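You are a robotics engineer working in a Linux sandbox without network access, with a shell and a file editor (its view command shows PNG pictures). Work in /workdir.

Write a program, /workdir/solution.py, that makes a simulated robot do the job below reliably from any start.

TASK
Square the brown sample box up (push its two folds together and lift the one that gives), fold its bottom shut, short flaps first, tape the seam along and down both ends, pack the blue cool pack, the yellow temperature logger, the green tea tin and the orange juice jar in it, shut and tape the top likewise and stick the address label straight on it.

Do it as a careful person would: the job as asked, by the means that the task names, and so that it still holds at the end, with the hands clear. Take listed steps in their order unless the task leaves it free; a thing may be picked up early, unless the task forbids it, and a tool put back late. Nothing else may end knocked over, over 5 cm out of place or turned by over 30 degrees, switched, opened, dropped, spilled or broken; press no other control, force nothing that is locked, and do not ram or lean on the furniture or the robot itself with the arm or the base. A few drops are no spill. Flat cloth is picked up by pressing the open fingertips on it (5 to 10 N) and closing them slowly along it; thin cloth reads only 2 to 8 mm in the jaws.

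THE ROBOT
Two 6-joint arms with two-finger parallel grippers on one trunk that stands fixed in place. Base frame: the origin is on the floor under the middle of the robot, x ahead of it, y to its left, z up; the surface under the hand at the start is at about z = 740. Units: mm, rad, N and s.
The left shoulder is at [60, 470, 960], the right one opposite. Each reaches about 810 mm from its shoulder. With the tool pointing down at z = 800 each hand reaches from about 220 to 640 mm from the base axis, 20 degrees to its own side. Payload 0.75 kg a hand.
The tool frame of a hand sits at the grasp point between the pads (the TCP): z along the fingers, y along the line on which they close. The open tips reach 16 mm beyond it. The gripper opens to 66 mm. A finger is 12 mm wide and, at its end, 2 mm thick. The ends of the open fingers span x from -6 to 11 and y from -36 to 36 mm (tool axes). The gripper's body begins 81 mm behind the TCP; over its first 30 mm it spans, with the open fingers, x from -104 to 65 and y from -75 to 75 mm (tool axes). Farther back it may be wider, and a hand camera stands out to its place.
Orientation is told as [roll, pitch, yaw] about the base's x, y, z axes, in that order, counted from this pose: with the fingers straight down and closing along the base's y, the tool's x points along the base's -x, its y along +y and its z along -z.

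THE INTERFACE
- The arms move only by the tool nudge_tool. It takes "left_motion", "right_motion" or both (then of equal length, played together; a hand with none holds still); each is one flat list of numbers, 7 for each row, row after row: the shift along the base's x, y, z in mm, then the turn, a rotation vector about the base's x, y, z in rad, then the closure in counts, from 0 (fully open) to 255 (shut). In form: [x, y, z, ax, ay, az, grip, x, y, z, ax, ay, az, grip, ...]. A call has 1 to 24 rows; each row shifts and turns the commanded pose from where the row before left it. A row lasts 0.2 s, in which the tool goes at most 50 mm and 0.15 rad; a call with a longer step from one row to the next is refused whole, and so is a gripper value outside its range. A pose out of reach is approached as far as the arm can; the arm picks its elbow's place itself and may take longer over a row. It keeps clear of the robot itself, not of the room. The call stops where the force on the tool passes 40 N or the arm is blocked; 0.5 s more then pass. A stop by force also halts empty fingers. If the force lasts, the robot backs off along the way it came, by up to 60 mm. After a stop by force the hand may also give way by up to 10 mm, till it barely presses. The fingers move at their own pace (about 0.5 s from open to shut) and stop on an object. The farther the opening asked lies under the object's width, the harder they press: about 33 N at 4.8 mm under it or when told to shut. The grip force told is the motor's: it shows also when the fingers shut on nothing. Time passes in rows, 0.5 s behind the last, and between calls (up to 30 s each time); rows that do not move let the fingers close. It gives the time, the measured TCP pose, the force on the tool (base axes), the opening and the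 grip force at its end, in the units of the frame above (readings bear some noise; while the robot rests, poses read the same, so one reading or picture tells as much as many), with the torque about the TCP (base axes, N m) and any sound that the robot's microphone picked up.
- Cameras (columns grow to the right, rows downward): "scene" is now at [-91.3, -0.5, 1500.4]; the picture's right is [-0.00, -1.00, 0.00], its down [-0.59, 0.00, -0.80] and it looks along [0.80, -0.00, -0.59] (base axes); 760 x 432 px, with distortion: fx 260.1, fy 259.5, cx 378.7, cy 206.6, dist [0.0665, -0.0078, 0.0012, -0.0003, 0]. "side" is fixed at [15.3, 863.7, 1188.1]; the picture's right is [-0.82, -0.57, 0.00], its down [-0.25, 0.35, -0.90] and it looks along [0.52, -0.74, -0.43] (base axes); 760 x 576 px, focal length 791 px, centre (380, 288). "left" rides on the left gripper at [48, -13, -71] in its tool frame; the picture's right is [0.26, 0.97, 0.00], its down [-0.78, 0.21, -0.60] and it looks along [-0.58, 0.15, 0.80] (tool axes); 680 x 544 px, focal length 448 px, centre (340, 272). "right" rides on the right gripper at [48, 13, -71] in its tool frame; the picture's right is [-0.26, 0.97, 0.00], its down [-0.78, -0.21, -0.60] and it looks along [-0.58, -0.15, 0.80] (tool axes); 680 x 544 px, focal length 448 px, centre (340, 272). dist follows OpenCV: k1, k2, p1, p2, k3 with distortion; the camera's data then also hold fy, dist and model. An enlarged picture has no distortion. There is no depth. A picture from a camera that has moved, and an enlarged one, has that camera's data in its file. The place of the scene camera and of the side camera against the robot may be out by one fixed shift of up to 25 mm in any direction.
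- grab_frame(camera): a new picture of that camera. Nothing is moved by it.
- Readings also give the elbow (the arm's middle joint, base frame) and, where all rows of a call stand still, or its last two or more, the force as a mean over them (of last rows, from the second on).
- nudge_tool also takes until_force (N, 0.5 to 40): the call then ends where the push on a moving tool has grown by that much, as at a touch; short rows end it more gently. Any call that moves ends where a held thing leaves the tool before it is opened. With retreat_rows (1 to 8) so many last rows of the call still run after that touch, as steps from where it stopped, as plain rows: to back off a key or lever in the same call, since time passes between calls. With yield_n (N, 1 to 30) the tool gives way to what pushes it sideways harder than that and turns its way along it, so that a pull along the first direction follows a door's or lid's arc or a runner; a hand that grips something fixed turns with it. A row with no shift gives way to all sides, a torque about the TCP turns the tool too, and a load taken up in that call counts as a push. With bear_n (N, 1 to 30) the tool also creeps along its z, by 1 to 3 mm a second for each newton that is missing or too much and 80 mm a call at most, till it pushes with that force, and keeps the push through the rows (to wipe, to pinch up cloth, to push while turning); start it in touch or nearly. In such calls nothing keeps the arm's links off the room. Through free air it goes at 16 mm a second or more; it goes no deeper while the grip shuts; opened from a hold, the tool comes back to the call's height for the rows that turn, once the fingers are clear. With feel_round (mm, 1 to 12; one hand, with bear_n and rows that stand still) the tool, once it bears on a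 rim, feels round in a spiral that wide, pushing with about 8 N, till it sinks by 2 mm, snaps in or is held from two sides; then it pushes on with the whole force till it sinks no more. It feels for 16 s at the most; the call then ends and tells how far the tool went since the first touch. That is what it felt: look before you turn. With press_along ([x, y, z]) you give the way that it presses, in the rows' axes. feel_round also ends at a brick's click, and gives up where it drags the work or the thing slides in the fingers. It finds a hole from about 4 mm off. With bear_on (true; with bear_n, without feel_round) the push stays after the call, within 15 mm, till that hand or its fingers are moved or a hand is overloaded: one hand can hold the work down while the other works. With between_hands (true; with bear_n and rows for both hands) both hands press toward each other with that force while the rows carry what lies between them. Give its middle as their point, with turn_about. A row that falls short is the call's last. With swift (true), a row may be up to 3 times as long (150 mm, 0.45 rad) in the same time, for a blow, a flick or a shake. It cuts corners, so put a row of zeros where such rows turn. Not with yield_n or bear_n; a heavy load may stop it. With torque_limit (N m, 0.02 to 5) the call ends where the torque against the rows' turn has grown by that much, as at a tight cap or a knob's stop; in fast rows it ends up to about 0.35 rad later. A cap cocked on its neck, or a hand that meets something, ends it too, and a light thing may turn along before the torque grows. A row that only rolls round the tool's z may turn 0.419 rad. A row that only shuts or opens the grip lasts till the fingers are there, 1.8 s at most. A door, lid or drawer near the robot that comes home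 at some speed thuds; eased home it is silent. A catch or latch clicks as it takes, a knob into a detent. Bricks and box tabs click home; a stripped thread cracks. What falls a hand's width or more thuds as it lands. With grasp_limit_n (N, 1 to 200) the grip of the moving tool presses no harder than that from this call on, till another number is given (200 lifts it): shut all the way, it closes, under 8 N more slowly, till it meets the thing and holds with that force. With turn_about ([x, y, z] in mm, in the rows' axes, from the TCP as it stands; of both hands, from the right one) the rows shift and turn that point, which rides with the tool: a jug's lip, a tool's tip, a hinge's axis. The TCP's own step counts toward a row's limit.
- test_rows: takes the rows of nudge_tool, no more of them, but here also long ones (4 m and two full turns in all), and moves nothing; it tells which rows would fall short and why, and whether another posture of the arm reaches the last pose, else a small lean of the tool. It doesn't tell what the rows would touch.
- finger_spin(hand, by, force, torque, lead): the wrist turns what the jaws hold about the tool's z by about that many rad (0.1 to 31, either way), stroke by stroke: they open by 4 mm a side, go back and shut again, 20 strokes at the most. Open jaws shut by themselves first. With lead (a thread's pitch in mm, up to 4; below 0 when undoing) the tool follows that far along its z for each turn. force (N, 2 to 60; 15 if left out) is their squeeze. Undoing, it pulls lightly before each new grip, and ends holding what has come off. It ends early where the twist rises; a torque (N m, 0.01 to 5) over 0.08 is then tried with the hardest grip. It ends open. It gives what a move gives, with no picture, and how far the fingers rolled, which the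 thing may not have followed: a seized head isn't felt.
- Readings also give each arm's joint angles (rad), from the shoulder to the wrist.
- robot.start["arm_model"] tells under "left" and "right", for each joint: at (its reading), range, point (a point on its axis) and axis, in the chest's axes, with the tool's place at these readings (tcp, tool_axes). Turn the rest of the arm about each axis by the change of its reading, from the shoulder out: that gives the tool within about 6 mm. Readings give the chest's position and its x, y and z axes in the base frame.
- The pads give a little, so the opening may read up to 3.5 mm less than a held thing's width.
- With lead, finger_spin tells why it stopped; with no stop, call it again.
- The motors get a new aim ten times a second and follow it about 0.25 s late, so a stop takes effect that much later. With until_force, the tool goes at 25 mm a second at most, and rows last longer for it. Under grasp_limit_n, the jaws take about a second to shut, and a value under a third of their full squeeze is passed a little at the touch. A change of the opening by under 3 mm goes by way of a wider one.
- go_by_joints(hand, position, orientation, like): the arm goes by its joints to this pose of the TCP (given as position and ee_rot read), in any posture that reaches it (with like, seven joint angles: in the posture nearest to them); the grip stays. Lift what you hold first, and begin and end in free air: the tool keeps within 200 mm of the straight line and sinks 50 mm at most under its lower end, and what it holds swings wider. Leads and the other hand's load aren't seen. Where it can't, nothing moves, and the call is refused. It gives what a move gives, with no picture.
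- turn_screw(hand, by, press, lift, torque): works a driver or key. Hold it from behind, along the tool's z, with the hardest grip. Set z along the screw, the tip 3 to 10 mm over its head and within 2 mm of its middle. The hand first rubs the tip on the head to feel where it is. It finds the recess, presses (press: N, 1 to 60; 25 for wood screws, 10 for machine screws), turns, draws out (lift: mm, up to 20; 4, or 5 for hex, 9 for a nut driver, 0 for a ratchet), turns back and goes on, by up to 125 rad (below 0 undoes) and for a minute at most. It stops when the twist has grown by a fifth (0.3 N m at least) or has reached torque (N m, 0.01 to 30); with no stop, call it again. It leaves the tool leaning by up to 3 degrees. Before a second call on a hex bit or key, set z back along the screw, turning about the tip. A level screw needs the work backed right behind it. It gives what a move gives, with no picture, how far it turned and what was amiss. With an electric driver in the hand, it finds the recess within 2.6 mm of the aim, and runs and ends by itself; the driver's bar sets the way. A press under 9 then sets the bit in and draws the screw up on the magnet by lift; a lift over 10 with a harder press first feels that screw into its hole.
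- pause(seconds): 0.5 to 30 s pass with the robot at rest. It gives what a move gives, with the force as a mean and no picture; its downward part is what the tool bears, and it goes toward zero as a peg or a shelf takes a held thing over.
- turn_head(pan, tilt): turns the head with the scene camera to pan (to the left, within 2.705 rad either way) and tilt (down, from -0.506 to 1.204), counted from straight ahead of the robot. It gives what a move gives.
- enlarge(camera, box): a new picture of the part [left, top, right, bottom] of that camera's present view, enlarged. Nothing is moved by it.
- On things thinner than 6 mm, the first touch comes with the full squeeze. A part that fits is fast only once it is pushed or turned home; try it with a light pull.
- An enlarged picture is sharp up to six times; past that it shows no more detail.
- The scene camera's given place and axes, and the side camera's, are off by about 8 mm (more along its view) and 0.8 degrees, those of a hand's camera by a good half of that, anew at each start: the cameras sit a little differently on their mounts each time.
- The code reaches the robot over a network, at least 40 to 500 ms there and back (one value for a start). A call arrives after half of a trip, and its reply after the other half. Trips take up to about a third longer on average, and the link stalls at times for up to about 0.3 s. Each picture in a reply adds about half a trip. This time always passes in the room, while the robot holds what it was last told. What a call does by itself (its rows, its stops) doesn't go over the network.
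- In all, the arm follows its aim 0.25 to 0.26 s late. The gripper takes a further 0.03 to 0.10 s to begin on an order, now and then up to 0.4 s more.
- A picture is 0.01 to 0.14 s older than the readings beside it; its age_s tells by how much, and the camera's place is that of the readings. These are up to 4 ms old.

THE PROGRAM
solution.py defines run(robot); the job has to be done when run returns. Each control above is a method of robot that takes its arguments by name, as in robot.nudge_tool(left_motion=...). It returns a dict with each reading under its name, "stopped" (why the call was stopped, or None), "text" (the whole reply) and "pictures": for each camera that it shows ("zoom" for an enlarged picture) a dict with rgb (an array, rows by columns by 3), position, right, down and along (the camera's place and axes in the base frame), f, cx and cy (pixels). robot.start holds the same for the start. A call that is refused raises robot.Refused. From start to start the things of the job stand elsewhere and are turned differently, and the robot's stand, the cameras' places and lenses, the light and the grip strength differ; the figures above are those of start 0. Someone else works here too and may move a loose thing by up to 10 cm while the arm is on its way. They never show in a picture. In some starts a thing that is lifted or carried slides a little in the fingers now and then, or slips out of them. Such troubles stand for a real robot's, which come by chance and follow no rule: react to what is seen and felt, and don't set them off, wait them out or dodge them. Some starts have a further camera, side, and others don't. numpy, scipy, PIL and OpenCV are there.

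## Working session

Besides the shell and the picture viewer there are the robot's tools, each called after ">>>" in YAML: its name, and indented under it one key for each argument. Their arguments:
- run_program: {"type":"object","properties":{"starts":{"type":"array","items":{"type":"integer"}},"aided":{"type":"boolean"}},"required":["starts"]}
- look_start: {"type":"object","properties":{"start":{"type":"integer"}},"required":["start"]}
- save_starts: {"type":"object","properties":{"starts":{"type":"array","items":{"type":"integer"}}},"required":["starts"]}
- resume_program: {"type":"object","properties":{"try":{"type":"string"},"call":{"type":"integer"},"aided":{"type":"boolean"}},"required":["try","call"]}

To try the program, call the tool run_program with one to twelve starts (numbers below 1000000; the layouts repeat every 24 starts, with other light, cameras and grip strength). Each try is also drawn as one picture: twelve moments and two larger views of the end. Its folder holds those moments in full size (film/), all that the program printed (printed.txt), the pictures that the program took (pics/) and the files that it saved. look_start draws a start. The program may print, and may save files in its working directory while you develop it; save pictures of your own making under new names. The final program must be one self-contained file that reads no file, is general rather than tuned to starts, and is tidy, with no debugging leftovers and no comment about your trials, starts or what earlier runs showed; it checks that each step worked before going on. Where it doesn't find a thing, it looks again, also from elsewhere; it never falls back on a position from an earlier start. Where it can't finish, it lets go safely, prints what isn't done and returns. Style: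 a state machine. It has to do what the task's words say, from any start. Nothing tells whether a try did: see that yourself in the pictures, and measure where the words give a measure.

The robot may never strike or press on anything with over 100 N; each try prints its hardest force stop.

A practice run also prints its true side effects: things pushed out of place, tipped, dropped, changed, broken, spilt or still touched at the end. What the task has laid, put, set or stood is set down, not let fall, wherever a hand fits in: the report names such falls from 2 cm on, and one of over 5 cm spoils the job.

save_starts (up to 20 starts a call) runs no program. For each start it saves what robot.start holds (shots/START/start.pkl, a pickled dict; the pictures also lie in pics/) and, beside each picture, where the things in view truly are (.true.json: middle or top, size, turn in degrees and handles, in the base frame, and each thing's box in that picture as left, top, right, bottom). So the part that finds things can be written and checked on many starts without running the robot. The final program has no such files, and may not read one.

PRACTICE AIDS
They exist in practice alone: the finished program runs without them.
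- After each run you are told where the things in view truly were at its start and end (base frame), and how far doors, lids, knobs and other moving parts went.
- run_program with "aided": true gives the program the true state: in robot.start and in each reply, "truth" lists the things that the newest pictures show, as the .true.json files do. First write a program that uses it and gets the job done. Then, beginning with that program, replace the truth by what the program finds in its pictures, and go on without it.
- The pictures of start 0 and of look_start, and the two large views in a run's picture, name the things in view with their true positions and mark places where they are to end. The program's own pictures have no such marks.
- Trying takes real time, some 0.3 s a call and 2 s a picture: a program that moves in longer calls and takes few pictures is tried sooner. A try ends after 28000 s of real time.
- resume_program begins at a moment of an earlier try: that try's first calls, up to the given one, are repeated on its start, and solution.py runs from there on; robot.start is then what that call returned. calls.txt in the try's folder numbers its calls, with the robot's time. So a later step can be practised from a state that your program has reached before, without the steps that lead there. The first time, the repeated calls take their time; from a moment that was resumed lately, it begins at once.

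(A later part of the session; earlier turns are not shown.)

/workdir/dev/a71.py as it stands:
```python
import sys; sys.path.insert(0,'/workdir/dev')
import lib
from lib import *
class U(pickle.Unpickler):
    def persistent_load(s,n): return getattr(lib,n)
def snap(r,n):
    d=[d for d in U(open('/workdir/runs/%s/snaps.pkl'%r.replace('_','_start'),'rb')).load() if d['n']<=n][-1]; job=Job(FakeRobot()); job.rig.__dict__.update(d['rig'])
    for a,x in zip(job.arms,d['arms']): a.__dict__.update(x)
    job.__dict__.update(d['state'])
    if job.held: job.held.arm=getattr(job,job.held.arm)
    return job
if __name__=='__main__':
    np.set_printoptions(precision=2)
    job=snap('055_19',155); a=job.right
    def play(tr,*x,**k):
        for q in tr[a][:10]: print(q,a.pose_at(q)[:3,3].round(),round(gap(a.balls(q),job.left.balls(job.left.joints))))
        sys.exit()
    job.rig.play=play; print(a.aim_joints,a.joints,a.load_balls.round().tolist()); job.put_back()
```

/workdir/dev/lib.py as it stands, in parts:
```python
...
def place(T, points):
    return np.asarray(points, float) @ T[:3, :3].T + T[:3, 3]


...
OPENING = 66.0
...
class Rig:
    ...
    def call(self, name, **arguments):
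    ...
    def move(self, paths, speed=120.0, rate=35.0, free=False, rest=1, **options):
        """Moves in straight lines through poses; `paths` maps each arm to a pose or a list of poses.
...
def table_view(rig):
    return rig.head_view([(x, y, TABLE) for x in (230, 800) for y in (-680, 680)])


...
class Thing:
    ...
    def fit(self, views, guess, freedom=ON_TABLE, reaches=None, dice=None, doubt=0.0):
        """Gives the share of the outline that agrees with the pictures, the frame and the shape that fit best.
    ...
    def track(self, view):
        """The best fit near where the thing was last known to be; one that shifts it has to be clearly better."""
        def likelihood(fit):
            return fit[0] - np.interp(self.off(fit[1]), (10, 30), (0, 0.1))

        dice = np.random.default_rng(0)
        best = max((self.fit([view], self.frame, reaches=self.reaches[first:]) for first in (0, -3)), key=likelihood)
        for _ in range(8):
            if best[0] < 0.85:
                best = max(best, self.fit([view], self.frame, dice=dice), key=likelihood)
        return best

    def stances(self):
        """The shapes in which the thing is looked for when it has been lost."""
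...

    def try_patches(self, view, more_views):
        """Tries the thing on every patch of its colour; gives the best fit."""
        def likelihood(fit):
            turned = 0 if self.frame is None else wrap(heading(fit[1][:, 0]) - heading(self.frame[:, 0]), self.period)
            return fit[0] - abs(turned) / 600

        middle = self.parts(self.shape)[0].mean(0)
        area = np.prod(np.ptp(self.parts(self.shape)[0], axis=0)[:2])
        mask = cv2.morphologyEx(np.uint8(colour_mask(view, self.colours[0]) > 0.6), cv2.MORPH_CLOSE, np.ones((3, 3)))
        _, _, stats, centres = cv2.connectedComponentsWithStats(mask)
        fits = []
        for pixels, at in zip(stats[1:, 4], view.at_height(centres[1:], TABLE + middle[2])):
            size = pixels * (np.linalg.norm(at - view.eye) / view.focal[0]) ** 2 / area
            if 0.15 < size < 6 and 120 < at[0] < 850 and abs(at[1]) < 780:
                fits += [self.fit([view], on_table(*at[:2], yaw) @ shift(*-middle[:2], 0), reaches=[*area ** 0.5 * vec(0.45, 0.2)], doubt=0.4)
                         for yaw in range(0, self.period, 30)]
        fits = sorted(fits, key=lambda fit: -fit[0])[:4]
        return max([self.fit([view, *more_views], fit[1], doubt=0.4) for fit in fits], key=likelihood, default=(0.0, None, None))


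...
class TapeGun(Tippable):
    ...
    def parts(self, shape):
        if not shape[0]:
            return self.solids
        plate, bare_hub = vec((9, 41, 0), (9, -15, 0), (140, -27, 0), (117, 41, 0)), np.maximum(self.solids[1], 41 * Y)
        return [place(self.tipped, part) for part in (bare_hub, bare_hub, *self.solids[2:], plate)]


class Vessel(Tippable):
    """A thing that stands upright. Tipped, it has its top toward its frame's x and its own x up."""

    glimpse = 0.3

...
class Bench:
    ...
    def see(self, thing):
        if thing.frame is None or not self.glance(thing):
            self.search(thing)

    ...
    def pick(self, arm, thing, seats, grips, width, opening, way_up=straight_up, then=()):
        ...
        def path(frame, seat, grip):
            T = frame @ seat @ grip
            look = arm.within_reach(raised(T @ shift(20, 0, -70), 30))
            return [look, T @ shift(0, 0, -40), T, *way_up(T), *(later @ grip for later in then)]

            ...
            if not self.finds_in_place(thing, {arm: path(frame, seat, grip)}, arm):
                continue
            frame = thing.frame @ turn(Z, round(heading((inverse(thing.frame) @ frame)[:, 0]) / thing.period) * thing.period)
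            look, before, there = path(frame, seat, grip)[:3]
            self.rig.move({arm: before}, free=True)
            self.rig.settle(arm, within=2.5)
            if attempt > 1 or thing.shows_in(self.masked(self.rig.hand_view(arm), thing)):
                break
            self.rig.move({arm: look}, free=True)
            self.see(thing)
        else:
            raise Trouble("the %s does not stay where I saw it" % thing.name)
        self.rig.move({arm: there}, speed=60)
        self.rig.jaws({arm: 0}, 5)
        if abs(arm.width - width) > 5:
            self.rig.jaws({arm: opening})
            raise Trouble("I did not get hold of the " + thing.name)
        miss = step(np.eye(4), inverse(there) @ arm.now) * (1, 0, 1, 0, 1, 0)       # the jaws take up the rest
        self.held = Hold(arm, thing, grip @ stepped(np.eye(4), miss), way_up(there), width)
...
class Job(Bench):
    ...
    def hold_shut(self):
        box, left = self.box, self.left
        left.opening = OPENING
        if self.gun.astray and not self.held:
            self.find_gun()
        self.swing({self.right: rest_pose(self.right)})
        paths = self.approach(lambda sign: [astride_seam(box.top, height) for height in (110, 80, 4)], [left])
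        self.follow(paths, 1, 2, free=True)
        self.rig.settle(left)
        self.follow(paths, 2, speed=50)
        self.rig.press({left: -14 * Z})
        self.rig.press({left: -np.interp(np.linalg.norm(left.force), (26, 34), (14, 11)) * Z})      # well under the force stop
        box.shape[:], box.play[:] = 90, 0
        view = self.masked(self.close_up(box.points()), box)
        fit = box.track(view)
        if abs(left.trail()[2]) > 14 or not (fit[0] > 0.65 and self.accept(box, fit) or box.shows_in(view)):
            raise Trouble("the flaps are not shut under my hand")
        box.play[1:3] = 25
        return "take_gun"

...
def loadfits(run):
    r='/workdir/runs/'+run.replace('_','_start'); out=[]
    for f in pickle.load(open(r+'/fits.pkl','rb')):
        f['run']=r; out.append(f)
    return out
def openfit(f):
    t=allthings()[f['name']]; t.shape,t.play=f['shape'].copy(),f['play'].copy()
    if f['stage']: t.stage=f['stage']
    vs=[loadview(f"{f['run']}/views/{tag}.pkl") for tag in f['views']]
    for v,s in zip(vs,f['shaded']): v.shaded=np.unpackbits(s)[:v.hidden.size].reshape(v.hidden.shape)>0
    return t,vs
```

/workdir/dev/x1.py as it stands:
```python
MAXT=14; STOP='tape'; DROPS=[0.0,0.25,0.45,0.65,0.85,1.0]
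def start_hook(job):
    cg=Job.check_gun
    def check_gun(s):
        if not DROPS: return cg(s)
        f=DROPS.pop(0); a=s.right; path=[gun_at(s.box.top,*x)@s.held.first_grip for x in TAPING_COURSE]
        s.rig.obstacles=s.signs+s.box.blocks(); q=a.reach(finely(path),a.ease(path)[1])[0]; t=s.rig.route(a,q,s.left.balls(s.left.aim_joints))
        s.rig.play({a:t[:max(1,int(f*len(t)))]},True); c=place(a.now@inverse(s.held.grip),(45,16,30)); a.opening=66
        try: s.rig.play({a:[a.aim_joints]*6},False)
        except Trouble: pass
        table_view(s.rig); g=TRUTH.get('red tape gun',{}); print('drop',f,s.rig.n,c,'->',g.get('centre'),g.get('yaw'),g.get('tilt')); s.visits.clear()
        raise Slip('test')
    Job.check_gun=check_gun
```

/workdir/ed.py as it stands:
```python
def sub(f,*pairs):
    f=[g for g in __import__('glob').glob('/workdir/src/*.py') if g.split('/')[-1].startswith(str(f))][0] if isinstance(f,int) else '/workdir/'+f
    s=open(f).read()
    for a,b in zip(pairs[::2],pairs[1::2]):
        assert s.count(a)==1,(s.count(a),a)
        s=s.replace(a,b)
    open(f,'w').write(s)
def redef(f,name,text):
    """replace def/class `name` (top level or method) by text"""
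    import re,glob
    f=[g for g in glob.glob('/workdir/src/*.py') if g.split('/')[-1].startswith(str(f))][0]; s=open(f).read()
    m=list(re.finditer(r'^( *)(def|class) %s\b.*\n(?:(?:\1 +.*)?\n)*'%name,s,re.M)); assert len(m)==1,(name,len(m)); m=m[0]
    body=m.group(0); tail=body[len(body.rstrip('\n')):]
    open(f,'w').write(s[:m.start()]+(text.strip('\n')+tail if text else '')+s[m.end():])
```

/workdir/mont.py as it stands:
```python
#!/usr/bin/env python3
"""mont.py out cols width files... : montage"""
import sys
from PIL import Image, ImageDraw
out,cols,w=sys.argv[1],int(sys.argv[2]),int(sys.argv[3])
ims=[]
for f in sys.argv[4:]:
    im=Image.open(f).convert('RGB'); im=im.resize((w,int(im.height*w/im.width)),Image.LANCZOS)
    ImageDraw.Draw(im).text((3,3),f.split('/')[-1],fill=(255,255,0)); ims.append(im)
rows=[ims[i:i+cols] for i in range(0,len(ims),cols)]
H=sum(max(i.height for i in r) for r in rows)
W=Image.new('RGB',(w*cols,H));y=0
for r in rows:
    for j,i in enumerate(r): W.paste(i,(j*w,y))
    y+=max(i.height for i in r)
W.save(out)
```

>>> resume_program:
  try: "073_start138"
  call: 171
  aided: true

```text
start 138: the program ran to its end; ended at 850 s after 343 calls; force stops 0; side effects: none; picture: runs/075_start138/film.png
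truly, at the start (base frame, mm): brown sample box middle [362.0, 69.0, 742.0], turned -59.0 degrees; blue cool pack middle [463.0, 279.0, 752.0], turned 38.0 degrees; brown sample box inside top [323.0, 45.0, 828.0], turned -59.0 degrees; yellow temperature logger middle [319.0, 331.0, 750.0], turned 52.0 degrees; green tea tin middle [432.0, 402.0, 760.0], turned -108.0 degrees; orange juice jar middle [596.0, 369.0, 770.0], turned 11.0 degrees; address label middle [366.0, -494.0, 815.0], turned -111.0 degrees; brown sample box back bottom flap middle [369.0, -125.0, 752.0], turned to 0.0 degrees (shut 90.0, open 0.0); brown sample box back wall middle [450.0, -77.0, 752.0], turned to 178.0 degrees (shut 90.0, open 0.0); brown sample box front bottom flap middle [281.0, 20.0, 742.0], turned to 0.0 degrees (shut 90.0, open 0.0); brown sample box left bottom flap middle [267.0, 52.0, 749.0], turned to 0.0 degrees (shut 90.0, open 0.0); brown sample box left wall middle [343.0, 99.0, 749.0], turned to 2.0 degrees (shut 90.0, open 0.0); brown sample box back top flap middle [530.0, -28.0, 752.0], turned to 0.0 degrees (shut 90.0, open 0.0); brown sample box right top flap middle [545.0, -60.0, 745.0], turned to -0.0 degrees (shut 90.0, open 0.0); brown sample box front top flap middle [442.0, 117.0, 742.0], turned to 0.0 degrees (shut 90.0, open 0.0); brown sample box left top flap middle [420.0, 145.0, 749.0], turned to 0.0 degrees (shut 90.0, open 0.0)
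truly, at the end (base frame, mm): brown sample box middle [294.0, -107.0, 876.0], turned -35.0 degrees; blue cool pack middle [476.0, 285.0, 752.0], turned 45.0 degrees; brown sample box inside top [344.0, -36.0, 921.0], turned -35.0 degrees; yellow temperature logger middle [319.0, 331.0, 750.0], turned 52.0 degrees; green tea tin middle [432.0, 402.0, 760.0], turned -108.0 degrees; orange juice jar middle [596.0, 369.0, 770.0], turned 11.0 degrees; address label middle [366.0, -494.0, 815.0], turned -111.0 degrees; label feeder middle [390.0, -504.0, 777.0], turned -111.0 degrees; red tape gun middle [511.0, -304.0, 769.0], turned -56.0 degrees; brown sample box front bottom flap middle [314.0, -78.0, 953.0], turned to 53.4 degrees (shut 90.0, open 0.0)
truly, parts that move: brown sample box back bottom flap turns from 90 (shut) to 0 (open) degrees: 0 at the start, 0 to 90.3 on the way, 53.4 at the end; brown sample box back wall turns from 90 (shut) to 0 (open) degrees: 178 at the start, 45 to 178 on the way, 92.1 at the end; brown sample box front bottom flap turns from 90 (shut) to 0 (open) degrees: 0 at the start, 0 to 90.3 on the way, 53.4 at the end; brown sample box left bottom flap turns from 90 (shut) to 0 (open) degrees: 0 at the start, 0 to 158.8 on the way, 88.9 at the end; brown sample box left wall turns from 90 (shut) to 0 (open) degrees: 2 at the start, 2 to 135 on the way, 87.9 at the end; brown sample box back top flap turns from 90 (shut) to 0 (open) degrees: 0 at the start, -1 to 1.2 on the way, 1 at the end; brown sample box right top flap turns from 90 (shut) to 0 (open) degrees: -0 at the start, -0 to 1.4 on the way, 1 at the end; brown sample box front top flap turns from 90 (shut) to 0 (open) degrees: 0 at the start, 0 to 2.9 on the way, 0.6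 at the end
drop 0.0 174 [ 488.2 -317.2  937.5] -> [491.0, -329.0, 892.0] -27.0 83
174 Trouble in check_gun: test
219 Trouble in take_gun: I did not get hold of the tape gun
263 Trouble in take_gun: I did not get hold of the tape gun
306 Trouble in take_gun: I did not get hold of the tape gun
349 Trouble in take_gun: I did not get hold of the tape gun
396 Trouble in take_gun: I did not get hold of the tape gun
449 Trouble in take_gun: I did not get hold of the tape gun
501 Trouble in take_gun: I did not get hold of the tape gun
Not done: shut and tape its bottom, pack the cool pack, pack the temperature logger, pack the tea tin, pack the juice jar, shut and tape its top, stick the label on straight, put the tape gun back in its place
ended in done bottom call 514
real 1067 cpu 51
```

```bash
cd /workdir && cut -c1-170 runs/075_start138/notes.txt | grep -v "heard: rip" | head -36; ./tw 075_138 172 222 gun | sed 's/b[bt]f.*|//' | awk '{k=$0; sub(/^[^g]*gun/,"",k); if(k!=o) print; o=k}' | grep gun| cut -c1-100; ./lg 075_138 210 220 | cut -c1-200; ls runs/075_start138/views | head -30 | grep png | tr '\n' ' '
```

```text
== check_gun bottom call 171 t 310 cpu 1
  T 174 check_gun test
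== hold_shut bottom call 182 t 334 cpu 2
  183 see tape gun q 0.51  [ 454.9 -348.6] -3.9 [0.] true off [ 7.9 30.8  0. ] [ 25.5 105.1   0. ] tilt 0
  187 see box q 0.64  [350.7 -43.5] 53.9 [90.  91.3 55.  90.  90. ] br[-84.7   0.3  -1.3] ba[89.2 -3.5 -1.3] le[  4.5 120.4  -1.3] bbf=53 bw=90 fbf=53 ftf=1 lbf=88 lw=90 
    191 press l 14N off [ 2.3 -0.9 -2.4] F [-5.   8.7 25.4]
    192 press l 14N off [ 2.  -1.3 -2.3] F [-3.7  5.4 25.1]
  M 193 trail [ 2.  -1.3 -2.3]
== take_gun bottom call 194 t 352 cpu 3
  195 see tape gun q 0.52  [ 456.8 -354.2] 0.0 [0.] no truth
  M 195 room tape gun box 117 others 17 ease 0.05
  200 see tape gun q 0.53  [ 457.9 -357.2] 2.3 [0.] true off [10.1 33.5  0. ] [ 34.3 115.8   0. ] tilt 0
  M 202 shows the gun 0.09 true off [10.1 33.5  0. ] [ 34.3 115.8   0. ] tilt 0
  204 see tape gun q 0.53  [ 458.3 -358.3] 3.1 [0.] true off [10.4 33.8  0. ] [ 35.5 117.1   0. ] tilt 0
  M 204 room tape gun box 120 others 16 ease 0.07
  207 see tape gun q 0.53  [ 457.2 -355.4] 0.9 [0.] true off [ 9.5 33.   0. ] [ 32.1 113.5   0. ] tilt 0
  M 210 shows the gun 0.10 true off [ 9.5 33.   0. ] [ 32.1 113.5   0. ] tilt 0
  212 see tape gun q 0.53  [ 456.8 -354.3] 0.1 [0.] true off [ 9.2 32.7  0. ] [ 30.9 112.2   0. ] tilt 0
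  M 212 room tape gun box 117 others 17 ease 0.07
  215 see tape gun q 0.54  [ 457.2 -355.6] 1.1 [0.] true off [ 9.5 33.1  0. ] [ 32.3 113.8   0. ] tilt 0
  T 219 take_gun I did not get hold of the tape gun
== hold_shut bottom call 227 t 403 cpu 9
  228 see tape gun q 0.52  [ 455.2 -349.6] -3.1 [0.] true off [ 8.1 31.1  0. ] [ 26.4 106.4   0. ] tilt 0
  232 see box q 0.61  [350.2 -42.2] 54.5 [90.  91.  55.3 90.  90. ] br[-85.4   1.5  -1.3] ba[88.5 -4.2 -1.3] le[  5.2 120.6  -1.3] bbf=53 bw=90 fbf=53 ftf=1 lbf=88 lw=90 
    236 press l 14N off [ 1.2 -1.9 -2.5] F [-5.5 10.9 25.3]
    237 press l 13N off [ 0.9 -2.3 -2.5] F [-3.2  4.4 24.5]
  M 238 trail [ 0.9 -2.3 -2.5]
== take_gun bottom call 239 t 421 cpu 10
  240 see tape gun q 0.52  [ 457.  -354.7] 0.5 [0.] no truth
  M 240 room tape gun box 119 others 17 ease 0.05
  245 see tape gun q 0.53  [ 457.2 -355.3] 0.9 [0.] true off [ 9.5 32.9  0. ] [ 32.1 113.4   0. ] tilt 0
  M 247 shows the gun 0.11 true off [ 9.5 32.9  0. ] [ 32.1 113.4   0. ] tilt 0
  249 see tape gun q 0.54  [ 457.2 -355.4] 0.9 [0.] true off [ 9.5 33.   0. ] [ 32.2 113.6   0. ] tilt 0
  M 249 room tape gun box 120 others 17 ease 0.07
  252 see tape gun q 0.53  [ 457.9 -357.5] 2.5 [0.] true off [10.2 33.6  0. ] [ 34.6 116.1   0. ] tilt 0
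  M 254 shows the gun 0.09 true off [10.2 33.6  0. ] [ 34.6 116.1   0. ] tilt 0
172 nudge 312  gun [490, -323, 937] yaw -27 tilt 76 
173 nudge 314  gun [491, -329, 892] yaw -27 tilt 83 
174 enlar 0  gun [491, -329, 892] yaw -27 tilt 83 
177 nudge 322  gun [509, -311, 769] yaw -52 tilt 0 
178 nudge 325  gun [509, -311, 769] yaw -52 tilt 0 
179 nudge 328 rbf=88 | gun [509, -311, 769] yaw -52 tilt 0 
180 go_by 330  | gun [509, -311, 769] yaw -52 tilt 0 
181 nudge 333 fbf=53 rbf=88 | gun [509, -311, 769] yaw -52 tilt 0 
182 pause 334 fbf=53 rbf=88 | gun [509, -311, 769] yaw -52 tilt 0 
184 nudge 335 fbf=53 rbf=88 rw=90 | gun [509, -311, 769] yaw -52 tilt 0 
198 nudge 361  gun [509, -311, 769] yaw -52 tilt 0 
199 grab_ 0  gun [509, -311, 769] yaw -52 tilt 0 
200 enlar 0  gun [509, -311, 769] yaw -52 tilt 0 
201 nudge 363  gun [509, -311, 769] yaw -52 tilt 0 
202 grab_ 0  gun [509, -311, 769] yaw -52 tilt 0 
203 nudge 365  gun [509, -311, 769] yaw -52 tilt 0 
204 enlar 0  gun [509, -311, 769] yaw -52 tilt 0 
205 nudge 367  gun [509, -311, 769] yaw -52 tilt 0 
206 grab_ 0  gun [509, -311, 769] yaw -52 tilt 0 
207 enlar 0  gun [509, -311, 769] yaw -52 tilt 0 
208 nudge 369  gun [509, -311, 769] yaw -52 tilt 0 
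209 nudge 370  gun [509, -311, 769] yaw -52 tilt 0 
210 grab_ 0  gun [509, -311, 769] yaw -52 tilt 0 
211 nudge 371  gun [509, -311, 769] yaw -52 tilt 0 
212 enlar 0  gun [509, -311, 769] yaw -52 tilt 0 
213 nudge 373  gun [509, -311, 769] yaw -52 tilt 0 
214 grab_ 0  gun [509, -311, 769] yaw -52 tilt 0 
215 enlar 0  gun [509, -311, 769] yaw -52 tilt 0 
216 nudge 375  gun [509, -311, 769] yaw -52 tilt 0 
217 nudge 377  gun [509, -311, 769] yaw -52 tilt 0 
218 nudge 379  gun [509, -311, 769] yaw -52 tilt 0 
219 nudge 381  gun [509, -311, 769] yaw -52 tilt 0 
220 nudge 384  gun [509, -311, 769] yaw -52 tilt 0 
221 nudge 386  gun [509, -311, 769] yaw -52 tilt 0 
222 nudge 390  gun [509, -311, 769] yaw -52 tilt 0 
211 371 l tip [320.  -22.8 931.3] off [ 1.6 -2.8 -2.5] r[ 0.1 -0.5 -0.2] F[-4.   4.7 27.7] w65 q4 0.75 | r tip [ 488.  -370.1  852.7] off [ 1.6 -0.3 -0.2] r[ 0.  -0.1 -0.3] F[-0.9 -0.6 -5.3] w50 q4 -1
213 373 l tip [320.1 -22.8 931.3] off [ 1.7 -2.8 -2.5] r[ 0.1 -0.5 -0.2] F[-4.8  5.2 28.8] w65 q4 0.75 | r tip [ 486.3 -368.2  853.8] off [0.4 1.  0.9] r[-0.  -0.2  0.2] F[ 7.9  0.8 -1.5] w50 q4 -1.02
216 375 l tip [320.  -22.9 931.3] off [ 1.6 -2.9 -2.5] r[ 0.1 -0.5 -0.2] F[-4.   5.6 28.2] w65 q4 0.75 | r tip [ 465.4 -362.5  794. ] off [-1.  -0.4 -0. ] r[ 0.1  0.  -0.1] F[2.2 0.1 2.9] w50 q4 -0.83
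217 377 l tip [320.  -22.9 931.3] off [ 1.6 -2.9 -2.5] r[ 0.1 -0.5 -0.2] F[-4.7  4.2 28. ] w65 q4 0.75 | r tip [ 463.2 -351.3  754.1] off [-3.  -0.3 -1.5] r[-0.1  0.5 -0.1] F[-4.  -0.4  3.5] w50 q4 -0
218 379 l tip [320.  -23.  931.3] off [ 1.6 -3.  -2.5] r[ 0.1 -0.5 -0.2] F[-4.4  5.2 28.2] w65 q4 0.75 | r tip [ 464.1 -350.8  753.4] off [-2.1  0.3 -2.2] r[-0.2  0.1 -0. ] F[-1.3 -2.4  1.5] w0 q4 -0.
219 381 l tip [320.  -23.  931.3] off [ 1.6 -3.  -2.5] r[ 0.1 -0.5 -0.3] F[-3.2  5.1 27.9] w65 q4 0.75 | r tip [ 464.2 -350.4  753.2] off [-1.9  0.7 -2.4] r[-0.   0.1  0.2] F[-6.2 -1.3  1.9] w50 q4 -0
220 384 l tip [320.  -23.1 931.3] off [ 1.6 -3.1 -2.5] r[ 0.1 -0.5 -0.3] F[-3.9  5.  27.7] w66 q4 0.75 | r tip [ 466.8 -350.6  924.7] off [ 0.7  0.5 -0.9] r[-0.3  0.1  0.2] F[-0.7  0.3 -4.6] w60 q4 -1
0174_head.png 0183_head.png 0187_head.png 0193_head.png 0195_head.png 0199_right.png 0200_head.png 0202_right.png 0204_head.png 0206_right.png 0207_head.png 0210_right.png 0212_head.png 0214_right.png 0215_head.png 
```

```bash
cd /workdir && cat > dev/a100.py <<'E'
import sys; sys.path.insert(0,'/workdir/dev')
from a71 import *
for d in sorted(glob.glob('/workdir/runs/07[345]_start*')):
    r=d.split('/')[-1].replace('_start','_'); F={}
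    for f in loadfits(r):
        if f['name']=='tape gun' and not f['args'] and f['r'][0]>F.get(f['n'],{'r':[0]})['r'][0]: F[f['n']]=f
    o=[]
    for n,f in list(F.items())[:9]:
        t,vs=openfit(f); o.append('%s%.2f/%.2f'%(f['views'][0][5],f['r'][0],t.handle.fit(vs,f['r'][1],(4,4,0,0,0,3),(6,4))[0]))
    print(r,*o)
E
python3 dev/a100.py
```

```text
073_128 h0.83/0.86 r0.76/0.55 h0.85/0.85 h0.86/0.86 r0.68/0.58 h0.86/0.87
073_131 h0.82/0.83 r0.76/1.00 h0.85/0.83 h0.86/0.82 r0.76/0.99 h0.86/0.83
073_132 h0.92/0.77 r0.86/0.49 h0.91/0.84 h0.91/0.82 r0.74/0.60 h0.92/0.81
073_134 h0.77/0.85 r0.65/0.53 h0.80/0.83 h0.89/0.83 r0.53/0.52 h0.86/0.83
073_135 h0.81/0.90 r0.66/0.57 h0.86/0.90 r0.62/0.56 h0.88/0.91 r0.63/0.56 h0.82/0.90 h0.82/0.91 r0.68/0.57
073_136 h0.88/0.84 r0.73/0.55 h0.88/0.84 h0.89/0.84 r0.66/0.58 h0.89/0.85
073_137 h0.91/0.84 r0.81/0.64 h0.91/0.84 h0.91/0.84 r0.80/0.68 h0.91/0.84 h0.91/0.84 r0.79/0.81 h0.91/0.85
073_138 h0.87/0.84 r0.55/0.58 h0.88/0.83 h0.87/0.83 r0.54/0.65 h0.87/0.83
073_139 h0.87/0.90 r0.67/0.58 h0.86/0.90 h0.85/0.90 r0.65/0.54 h0.87/0.87
073_140 h0.90/0.84 r0.71/0.75 h0.91/0.85 h0.90/0.84 r0.76/0.81 h0.42/0.00 h0.42/0.00 h0.42/0.00 h0.43/0.00
073_142 h0.90/0.84 r0.71/0.55 h0.90/0.85 h0.91/0.85 r0.60/0.55 h0.91/0.85
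073_143 h0.85/0.83 r0.74/0.55 h0.85/0.83 h0.85/0.83 r0.66/0.55 h0.85/0.83
074_140 h0.42/0.00 h0.89/0.91 h0.89/0.91 r0.92/0.98 h0.88/0.84 h0.88/0.84 r0.67/0.58 h0.90/0.84
075_138 h0.51/0.00 h0.52/0.00 r0.28/0.00 h0.53/0.00 h0.53/0.00 r0.28/0.00 h0.53/0.00 h0.53/0.00 r0.30/0.00
```

```bash
cd /workdir && python3 - <<'E'
from ed import *
sub(50,'''        return [place(self.tipped, part) for part in (bare_hub, bare_hub, *self.solids[2:], plate)]
''','''        return [place(self.tipped, part) for part in (bare_hub, bare_hub, *self.solids[2:], plate)]

    def track(self, view):
        """The roll fits however the gun is turned, so the handle has to agree by itself."""
        agreement, frame, shape = super().track(view)
        return min(agreement, self.handle.fit([view], frame, (4, 4, 0, 0, 0, 3), (6, 4))[0] + 0.25), frame, shape
''',
'''                best = max(best, self.fit([view], self.frame, dice=dice), key=likelihood)
        return best
''','''                best = max(best, self.fit([view], self.frame, dice=dice), key=likelihood)
        elsewhere = self.try_patches(view) if self.astray and best[0] < 0.7 else best
        return elsewhere if elsewhere[0] > best[0] + 0.1 else best
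''','def try_patches(self, view, more_views):','def try_patches(self, view, more_views=()):')
sub(60,'''            self.rig.move({arm: look}, free=True)
            self.see(thing)
''','''            self.rig.move({arm: look}, free=True)
            (self.search if attempt else self.see)(thing)
''','''        left.opening = OPENING
        if self.gun.astray and not self.held:''','''        left.opening, box.shape[1:3] = OPENING, np.minimum(box.shape[1:3], 62)
        if self.gun.astray and not self.held:''')
sub('dev/x1.py','''        table_view(s.rig);''','''        s.rig.call('pause',seconds=2); table_view(s.rig);''','MAXT=14','MAXT=9')
E
./b dev/job.py dev/x1.py
```

```text
(no output)
```

>>> resume_program:
  try: "073_start138"
  call: 171
  aided: true

```text
start 138: the program ran to its end; ended at 687 s after 262 calls; force stops 0; side effects: none; picture: runs/076_start138/film.png
truly, at the start (base frame, mm): brown sample box middle [362.0, 69.0, 742.0], turned -59.0 degrees; blue cool pack middle [463.0, 279.0, 752.0], turned 38.0 degrees; brown sample box inside top [323.0, 45.0, 828.0], turned -59.0 degrees; yellow temperature logger middle [319.0, 331.0, 750.0], turned 52.0 degrees; green tea tin middle [432.0, 402.0, 760.0], turned -108.0 degrees; orange juice jar middle [596.0, 369.0, 770.0], turned 11.0 degrees; address label middle [366.0, -494.0, 815.0], turned -111.0 degrees; brown sample box back bottom flap middle [369.0, -125.0, 752.0], turned to 0.0 degrees (shut 90.0, open 0.0); brown sample box back wall middle [450.0, -77.0, 752.0], turned to 178.0 degrees (shut 90.0, open 0.0); brown sample box front bottom flap middle [281.0, 20.0, 742.0], turned to 0.0 degrees (shut 90.0, open 0.0); brown sample box left bottom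 flap middle [267.0, 52.0, 749.0], turned to 0.0 degrees (shut 90.0, open 0.0); brown sample box left wall middle [343.0, 99.0, 749.0], turned to 2.0 degrees (shut 90.0, open 0.0); brown sample box back top flap middle [530.0, -28.0, 752.0], turned to 0.0 degrees (shut 90.0, open 0.0); brown sample box right top flap middle [545.0, -60.0, 745.0], turned to -0.0 degrees (shut 90.0, open 0.0); brown sample box front top flap middle [442.0, 117.0, 742.0], turned to 0.0 degrees (shut 90.0, open 0.0); brown sample box left top flap middle [420.0, 145.0, 749.0], turned to 0.0 degrees (shut 90.0, open 0.0)
truly, at the end (base frame, mm): brown sample box middle [297.0, -113.0, 876.0], turned -36.0 degrees; blue cool pack middle [476.0, 285.0, 752.0], turned 45.0 degrees; brown sample box inside top [348.0, -44.0, 921.0], turned -36.0 degrees; yellow temperature logger middle [319.0, 331.0, 750.0], turned 52.0 degrees; green tea tin middle [432.0, 402.0, 760.0], turned -108.0 degrees; orange juice jar middle [596.0, 369.0, 770.0], turned 11.0 degrees; address label middle [366.0, -494.0, 815.0], turned -111.0 degrees; label feeder middle [390.0, -504.0, 777.0], turned -111.0 degrees; red tape gun middle [530.0, -328.0, 786.0], turned -30.0 degrees; brown sample box front bottom flap middle [318.0, -85.0, 953.0], turned to 53.3 degrees (shut 90.0, open 0.0); brown sample box right bottom flap middle [413.0, -90.0, 925.0], turned to 88.1 degrees (shut 90.0, open 0.0)
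truly, parts that move: brown sample box back bottom flap turns from 90 (shut) to 0 (open) degrees: 0 at the start, 0 to 90.3 on the way, 53.3 at the end; brown sample box back wall turns from 90 (shut) to 0 (open) degrees: 178 at the start, 90.2 to 178 on the way, 90.8 at the end; brown sample box front bottom flap turns from 90 (shut) to 0 (open) degrees: 0 at the start, 0 to 90.3 on the way, 53.3 at the end; brown sample box left bottom flap turns from 90 (shut) to 0 (open) degrees: 0 at the start, 0 to 90.2 on the way, 88.1 at the end; brown sample box left wall turns from 90 (shut) to 0 (open) degrees: 2 at the start, 2 to 89.8 on the way, 89.2 at the end; brown sample box back top flap turns from 90 (shut) to 0 (open) degrees: 0 at the start, 0 to 0.9 on the way, 0.9 at the end; brown sample box right top flap turns from 90 (shut) to 0 (open) degrees: -0 at the start, -0 to 0.1 on the way, 0.1 at the end; brown sample box front top flap turns from 90 (shut) to 0 (open) degrees: 0 at the start, 0 to 2.5 on the way, 0.6 at the end
drop 0.0 175 [ 487.7 -317.5  937.6] -> None None None
175 Trouble in check_gun: test
  q5=-4.83 at 18/20 g/take_gun/lift_gun/lift/move [350. -41.  52.]
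202 Trouble in take_gun: the right arm does not reach
drop 0.25 244 [ 524.  -312.2  981.4] -> [554.0, -341.0, 895.0] -31.0 90
244 Trouble in check_gun: test
274 Trouble in hold_shut: I cannot find the tape gun
300 Trouble in hold_shut: I cannot find the tape gun
326 Trouble in hold_shut: I cannot find the tape gun
352 Trouble in hold_shut: I cannot find the tape gun
378 Trouble in hold_shut: I cannot find the tape gun
404 Trouble in hold_shut: I cannot find the tape gun
430 Trouble in hold_shut: I cannot find the tape gun
EXC too many troubles
ended in hold_shut bottom call 433
real 345 cpu 34
```

```bash
cd /workdir && cut -c1-170 runs/076_start138/notes.txt | grep -v "heard: rip" | head -42; ./tw 076_138 172 262 gun | sed 's/b[bt]f.*|//' | awk '{k=$0; sub(/^[^g]*gun/,"",k); if(k!=o) print; o=k}' | grep gun| cut -c1-100;  python3 mont.py v/m.png 2 700 $(ls runs/076_start138/views/02[5-7]*.png | grep -v left | sed -n '1p;2p;6p;7p')
```

```text
== check_gun bottom call 171 t 310 cpu 1
  T 175 check_gun test
== hold_shut bottom call 183 t 336 cpu 1
  184 see tape gun q 0.53  [ 485.1 -278.2] -63.0 [0.] true off [1.4 2.6 0. ] [1.2 1.7 0. ] tilt 0
  188 see box q 0.72  [350.3 -43.4] 53.1 [90.  54.7 55.4 90.  90. ] br[-84.6  -1.2  -1.3] ba[89.4 -2.6 -1.3] le[  2.2 119.5  -1.3] ri[   2.6 -123.3   -1.3] bbf=53 bw=90 f
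    192 press l 14N off [ 1.4 -1.  -2.5] F [-6.3 10.7 25. ]
    193 press l 13N off [ 1.2 -1.5 -2.5] F [-3.2  3.1 25.6]
  M 194 trail [ 1.2 -1.5 -2.5]
== take_gun bottom call 195 t 353 cpu 2
  196 see tape gun q 0.82  [ 485.3 -278.3] -63.0 [0.] no truth
  M 196 room tape gun box 19 others 110 ease 0.05
  198 see tape gun q 0.94  [ 486.5 -279.7] -63.1 [0.] true off [-0.6  2.1  0. ] [-0.8  1.1  0. ] tilt 0
  M 200 shows the gun 0.40 true off [-0.6  2.1  0. ] [-0.8  1.1  0. ] tilt 0
  T 202 take_gun the right arm does not reach
== hold_shut bottom call 218 t 400 cpu 3
  219 see tape gun q 0.86  [ 425.2 -345.9] -1.3 [0.] true off [2.4 0.4 0. ] [ 2.6 -1.4  0. ] tilt 0
  223 see box q 0.70  [349.8 -41.1] 54.2 [90.  55.9 55.1 90.  90. ] br[-85.2   0.7  -1.3] ba[88.2 -3.4 -1.3] le[  3.4 120.4  -1.3] ri[  -0.4 -123.1   -1.3] bbf=53 bw=91 f
    226 press l 14N off [-0.3 -2.9 -2.5] F [-4.6  9.  27. ]
    227 press l 13N off [-0.4 -3.  -2.4] F [-5.   9.5 23.2]
  M 228 trail [-0.4 -3.  -2.4]
== take_gun bottom call 229 t 417 cpu 5
  230 see tape gun q 0.86  [ 425.3 -345.9] -1.3 [0.] no truth
  M 230 room tape gun box 98 others 15 ease 0.06
  234 see tape gun q 0.52  [ 426.9 -346.4] -1.8 [0.] true off [0.5 1.2 0. ] [ 0.9 -1.4  0. ] tilt 0
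  M 236 shows the gun 0.23 true off [0.5 1.2 0. ] [ 0.9 -1.4  0. ] tilt 0
== check_gun bottom call 240 t 436 cpu 6
  T 244 check_gun test
== hold_shut bottom call 252 t 460 cpu 6
  253 see tape gun q 0.08 LOST [ 426.9 -346.4] -1.8 [0.] true off [59.2 11.2 17. ] [ 72.6  70.1 -11. ] tilt 90
  T 274 hold_shut I cannot find the tape gun
== hold_shut bottom call 278 t 492 cpu 10
  279 see tape gun q 0.07 LOST [ 426.9 -346.4] -1.8 [0.] true off [59.2 11.2 17. ] [ 72.6  70.1 -11. ] tilt 90
  T 300 hold_shut I cannot find the tape gun
== hold_shut bottom call 304 t 526 cpu 14
  305 see tape gun q 0.07 LOST [ 426.9 -346.4] -1.8 [0.] true off [59.2 11.2 17. ] [ 72.6  70.1 -11. ] tilt 90
  T 326 hold_shut I cannot find the tape gun
== hold_shut bottom call 330 t 558 cpu 18
  331 see tape gun q 0.07 LOST [ 426.9 -346.4] -1.8 [0.] true off [59.2 11.2 17. ] [ 72.6  70.1 -11. ] tilt 90
  T 352 hold_shut I cannot find the tape gun
== hold_shut bottom call 356 t 591 cpu 22
  357 see tape gun q 0.07 LOST [ 426.9 -346.4] -1.8 [0.] true off [59.2 11.2 17. ] [ 72.6  70.1 -11. ] tilt 90
  T 378 hold_shut I cannot find the tape gun
172 nudge 312  gun [490, -323, 937] yaw -27 tilt 76 
178 nudge 324  gun [521, -317, 769] yaw -63 tilt 0 
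179 nudge 328  gun [521, -317, 769] yaw -63 tilt 0 
180 nudge 330 rbf=88 rw=90 | gun [521, -317, 769] yaw -63 tilt 0 
181 go_by 331  | gun [521, -317, 769] yaw -63 tilt 0 
182 nudge 334 fbf=53 rbf=88 rw=90 | gun [521, -317, 769] yaw -63 tilt 0 
183 pause 336 fbf=53 rbf=88 rw=90 | gun [521, -317, 769] yaw -63 tilt 0 
185 nudge 337 fbf=53 rbf=88 rw=90 | gun [521, -317, 769] yaw -63 tilt 0 
197 nudge 358  gun [521, -317, 769] yaw -63 tilt 0 
198 grab_ 0  gun [521, -317, 769] yaw -63 tilt 0 
199 nudge 359  gun [521, -317, 769] yaw -63 tilt 0 
200 grab_ 0  gun [521, -317, 769] yaw -63 tilt 0 
201 nudge 361  gun [521, -317, 769] yaw -63 tilt 0 
202 nudge 363  gun [521, -317, 769] yaw -63 tilt 0 
203 nudge 366  gun [531, -329, 941] yaw -63 tilt 1 
204 nudge 369  gun [531, -328, 942] yaw -63 tilt 1 
205 nudge 371  gun [627, -462, 1000] yaw -78 tilt 53 
206 go_by 372  gun [648, -399, 1054] yaw -69 tilt 70 
207 nudge 375  gun [466, -325, 924] yaw -29 tilt 73 
208 nudge 378  gun [470, -311, 793] yaw -2 tilt 30 
209 nudge 380  gun [470, -336, 779] yaw 0 tilt 16 
210 nudge 381  gun [471, -336, 769] yaw -1 tilt 0 
211 nudge 383  gun [471, -336, 769] yaw -1 tilt 0 
212 nudge 384  gun [471, -336, 769] yaw -1 tilt 0 
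213 nudge 388  gun [471, -336, 769] yaw -1 tilt 0 
214 nudge 391  gun [471, -336, 769] yaw -1 tilt 0 
215 nudge 394 fbf=53 rbf=88 rw=89 | gun [471, -336, 769] yaw -1 tilt 0 
216 go_by 395 rw=89 | gun [471, -336, 769] yaw -1 tilt 0 
217 nudge 399 fbf=53 rbf=88 | gun [471, -336, 769] yaw -1 tilt 0 
218 pause 400 fbf=53 rbf=88 | gun [471, -336, 769] yaw -1 tilt 0 
220 nudge 401 fbf=53 rbf=88 rw=89 | gun [471, -336, 769] yaw -1 tilt 0 
221 nudge 405  gun [471, -336, 769] yaw -1 tilt 0 
233 nudge 426  gun [471, -336, 769] yaw -1 tilt 0 
234 grab_ 0  gun [471, -336, 769] yaw -1 tilt 0 
235 nudge 428  gun [471, -336, 769] yaw -1 tilt 0 
236 grab_ 0  gun [471, -336, 769] yaw -1 tilt 0 
237 nudge 429  gun [471, -336, 769] yaw -1 tilt 0 
238 nudge 431  gun [473, -336, 775] yaw -3 tilt 10 
239 nudge 435  gun [474, -322, 925] yaw -24 tilt 74 
240 pause 436  gun [474, -322, 926] yaw -24 tilt 74 
241 nudge 437  gun [526, -318, 980] yaw -31 tilt 84 
242 nudge 439  gun [554, -341, 895] yaw -31 tilt 90 
243 pause 442  gun [554, -341, 895] yaw -31 tilt 90 
247 nudge 450  gun [530, -328, 786] yaw -30 tilt 90 
248 nudge 453  gun [530, -328, 786] yaw -30 tilt 90 
249 nudge 455 rbf=88 rw=89 | gun [530, -328, 786] yaw -30 tilt 90 
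250 go_by 456  | gun [530, -328, 786] yaw -30 tilt 90 
251 nudge 459 fbf=53 rbf=88 | gun [530, -328, 786] yaw -30 tilt 90 
252 pause 460 fbf=53 rbf=88 | gun [530, -328, 786] yaw -30 tilt 90 
255 nudge 462 fbf=53 rbf=88 | gun [530, -328, 786] yaw -30 tilt 90 
256 enlar 0 fbf=53 rbf=88 | gun [530, -328, 786] yaw -30 tilt 90 
257 nudge 464  gun [530, -328, 786] yaw -30 tilt 90 
258 grab_ 0  gun [530, -328, 786] yaw -30 tilt 90 
259 nudge 466 fbf=53 rbf=88 | gun [530, -328, 786] yaw -30 tilt 90 
260 grab_ 0 fbf=53 rbf=88 | gun [530, -328, 786] yaw -30 tilt 90 
261 nudge 468 fbf=53 rbf=88 | gun [530, -328, 786] yaw -30 tilt 90 
262 grab_ 0 fbf=53 rbf=88 | gun [530, -328, 786] yaw -30 tilt 90 
```

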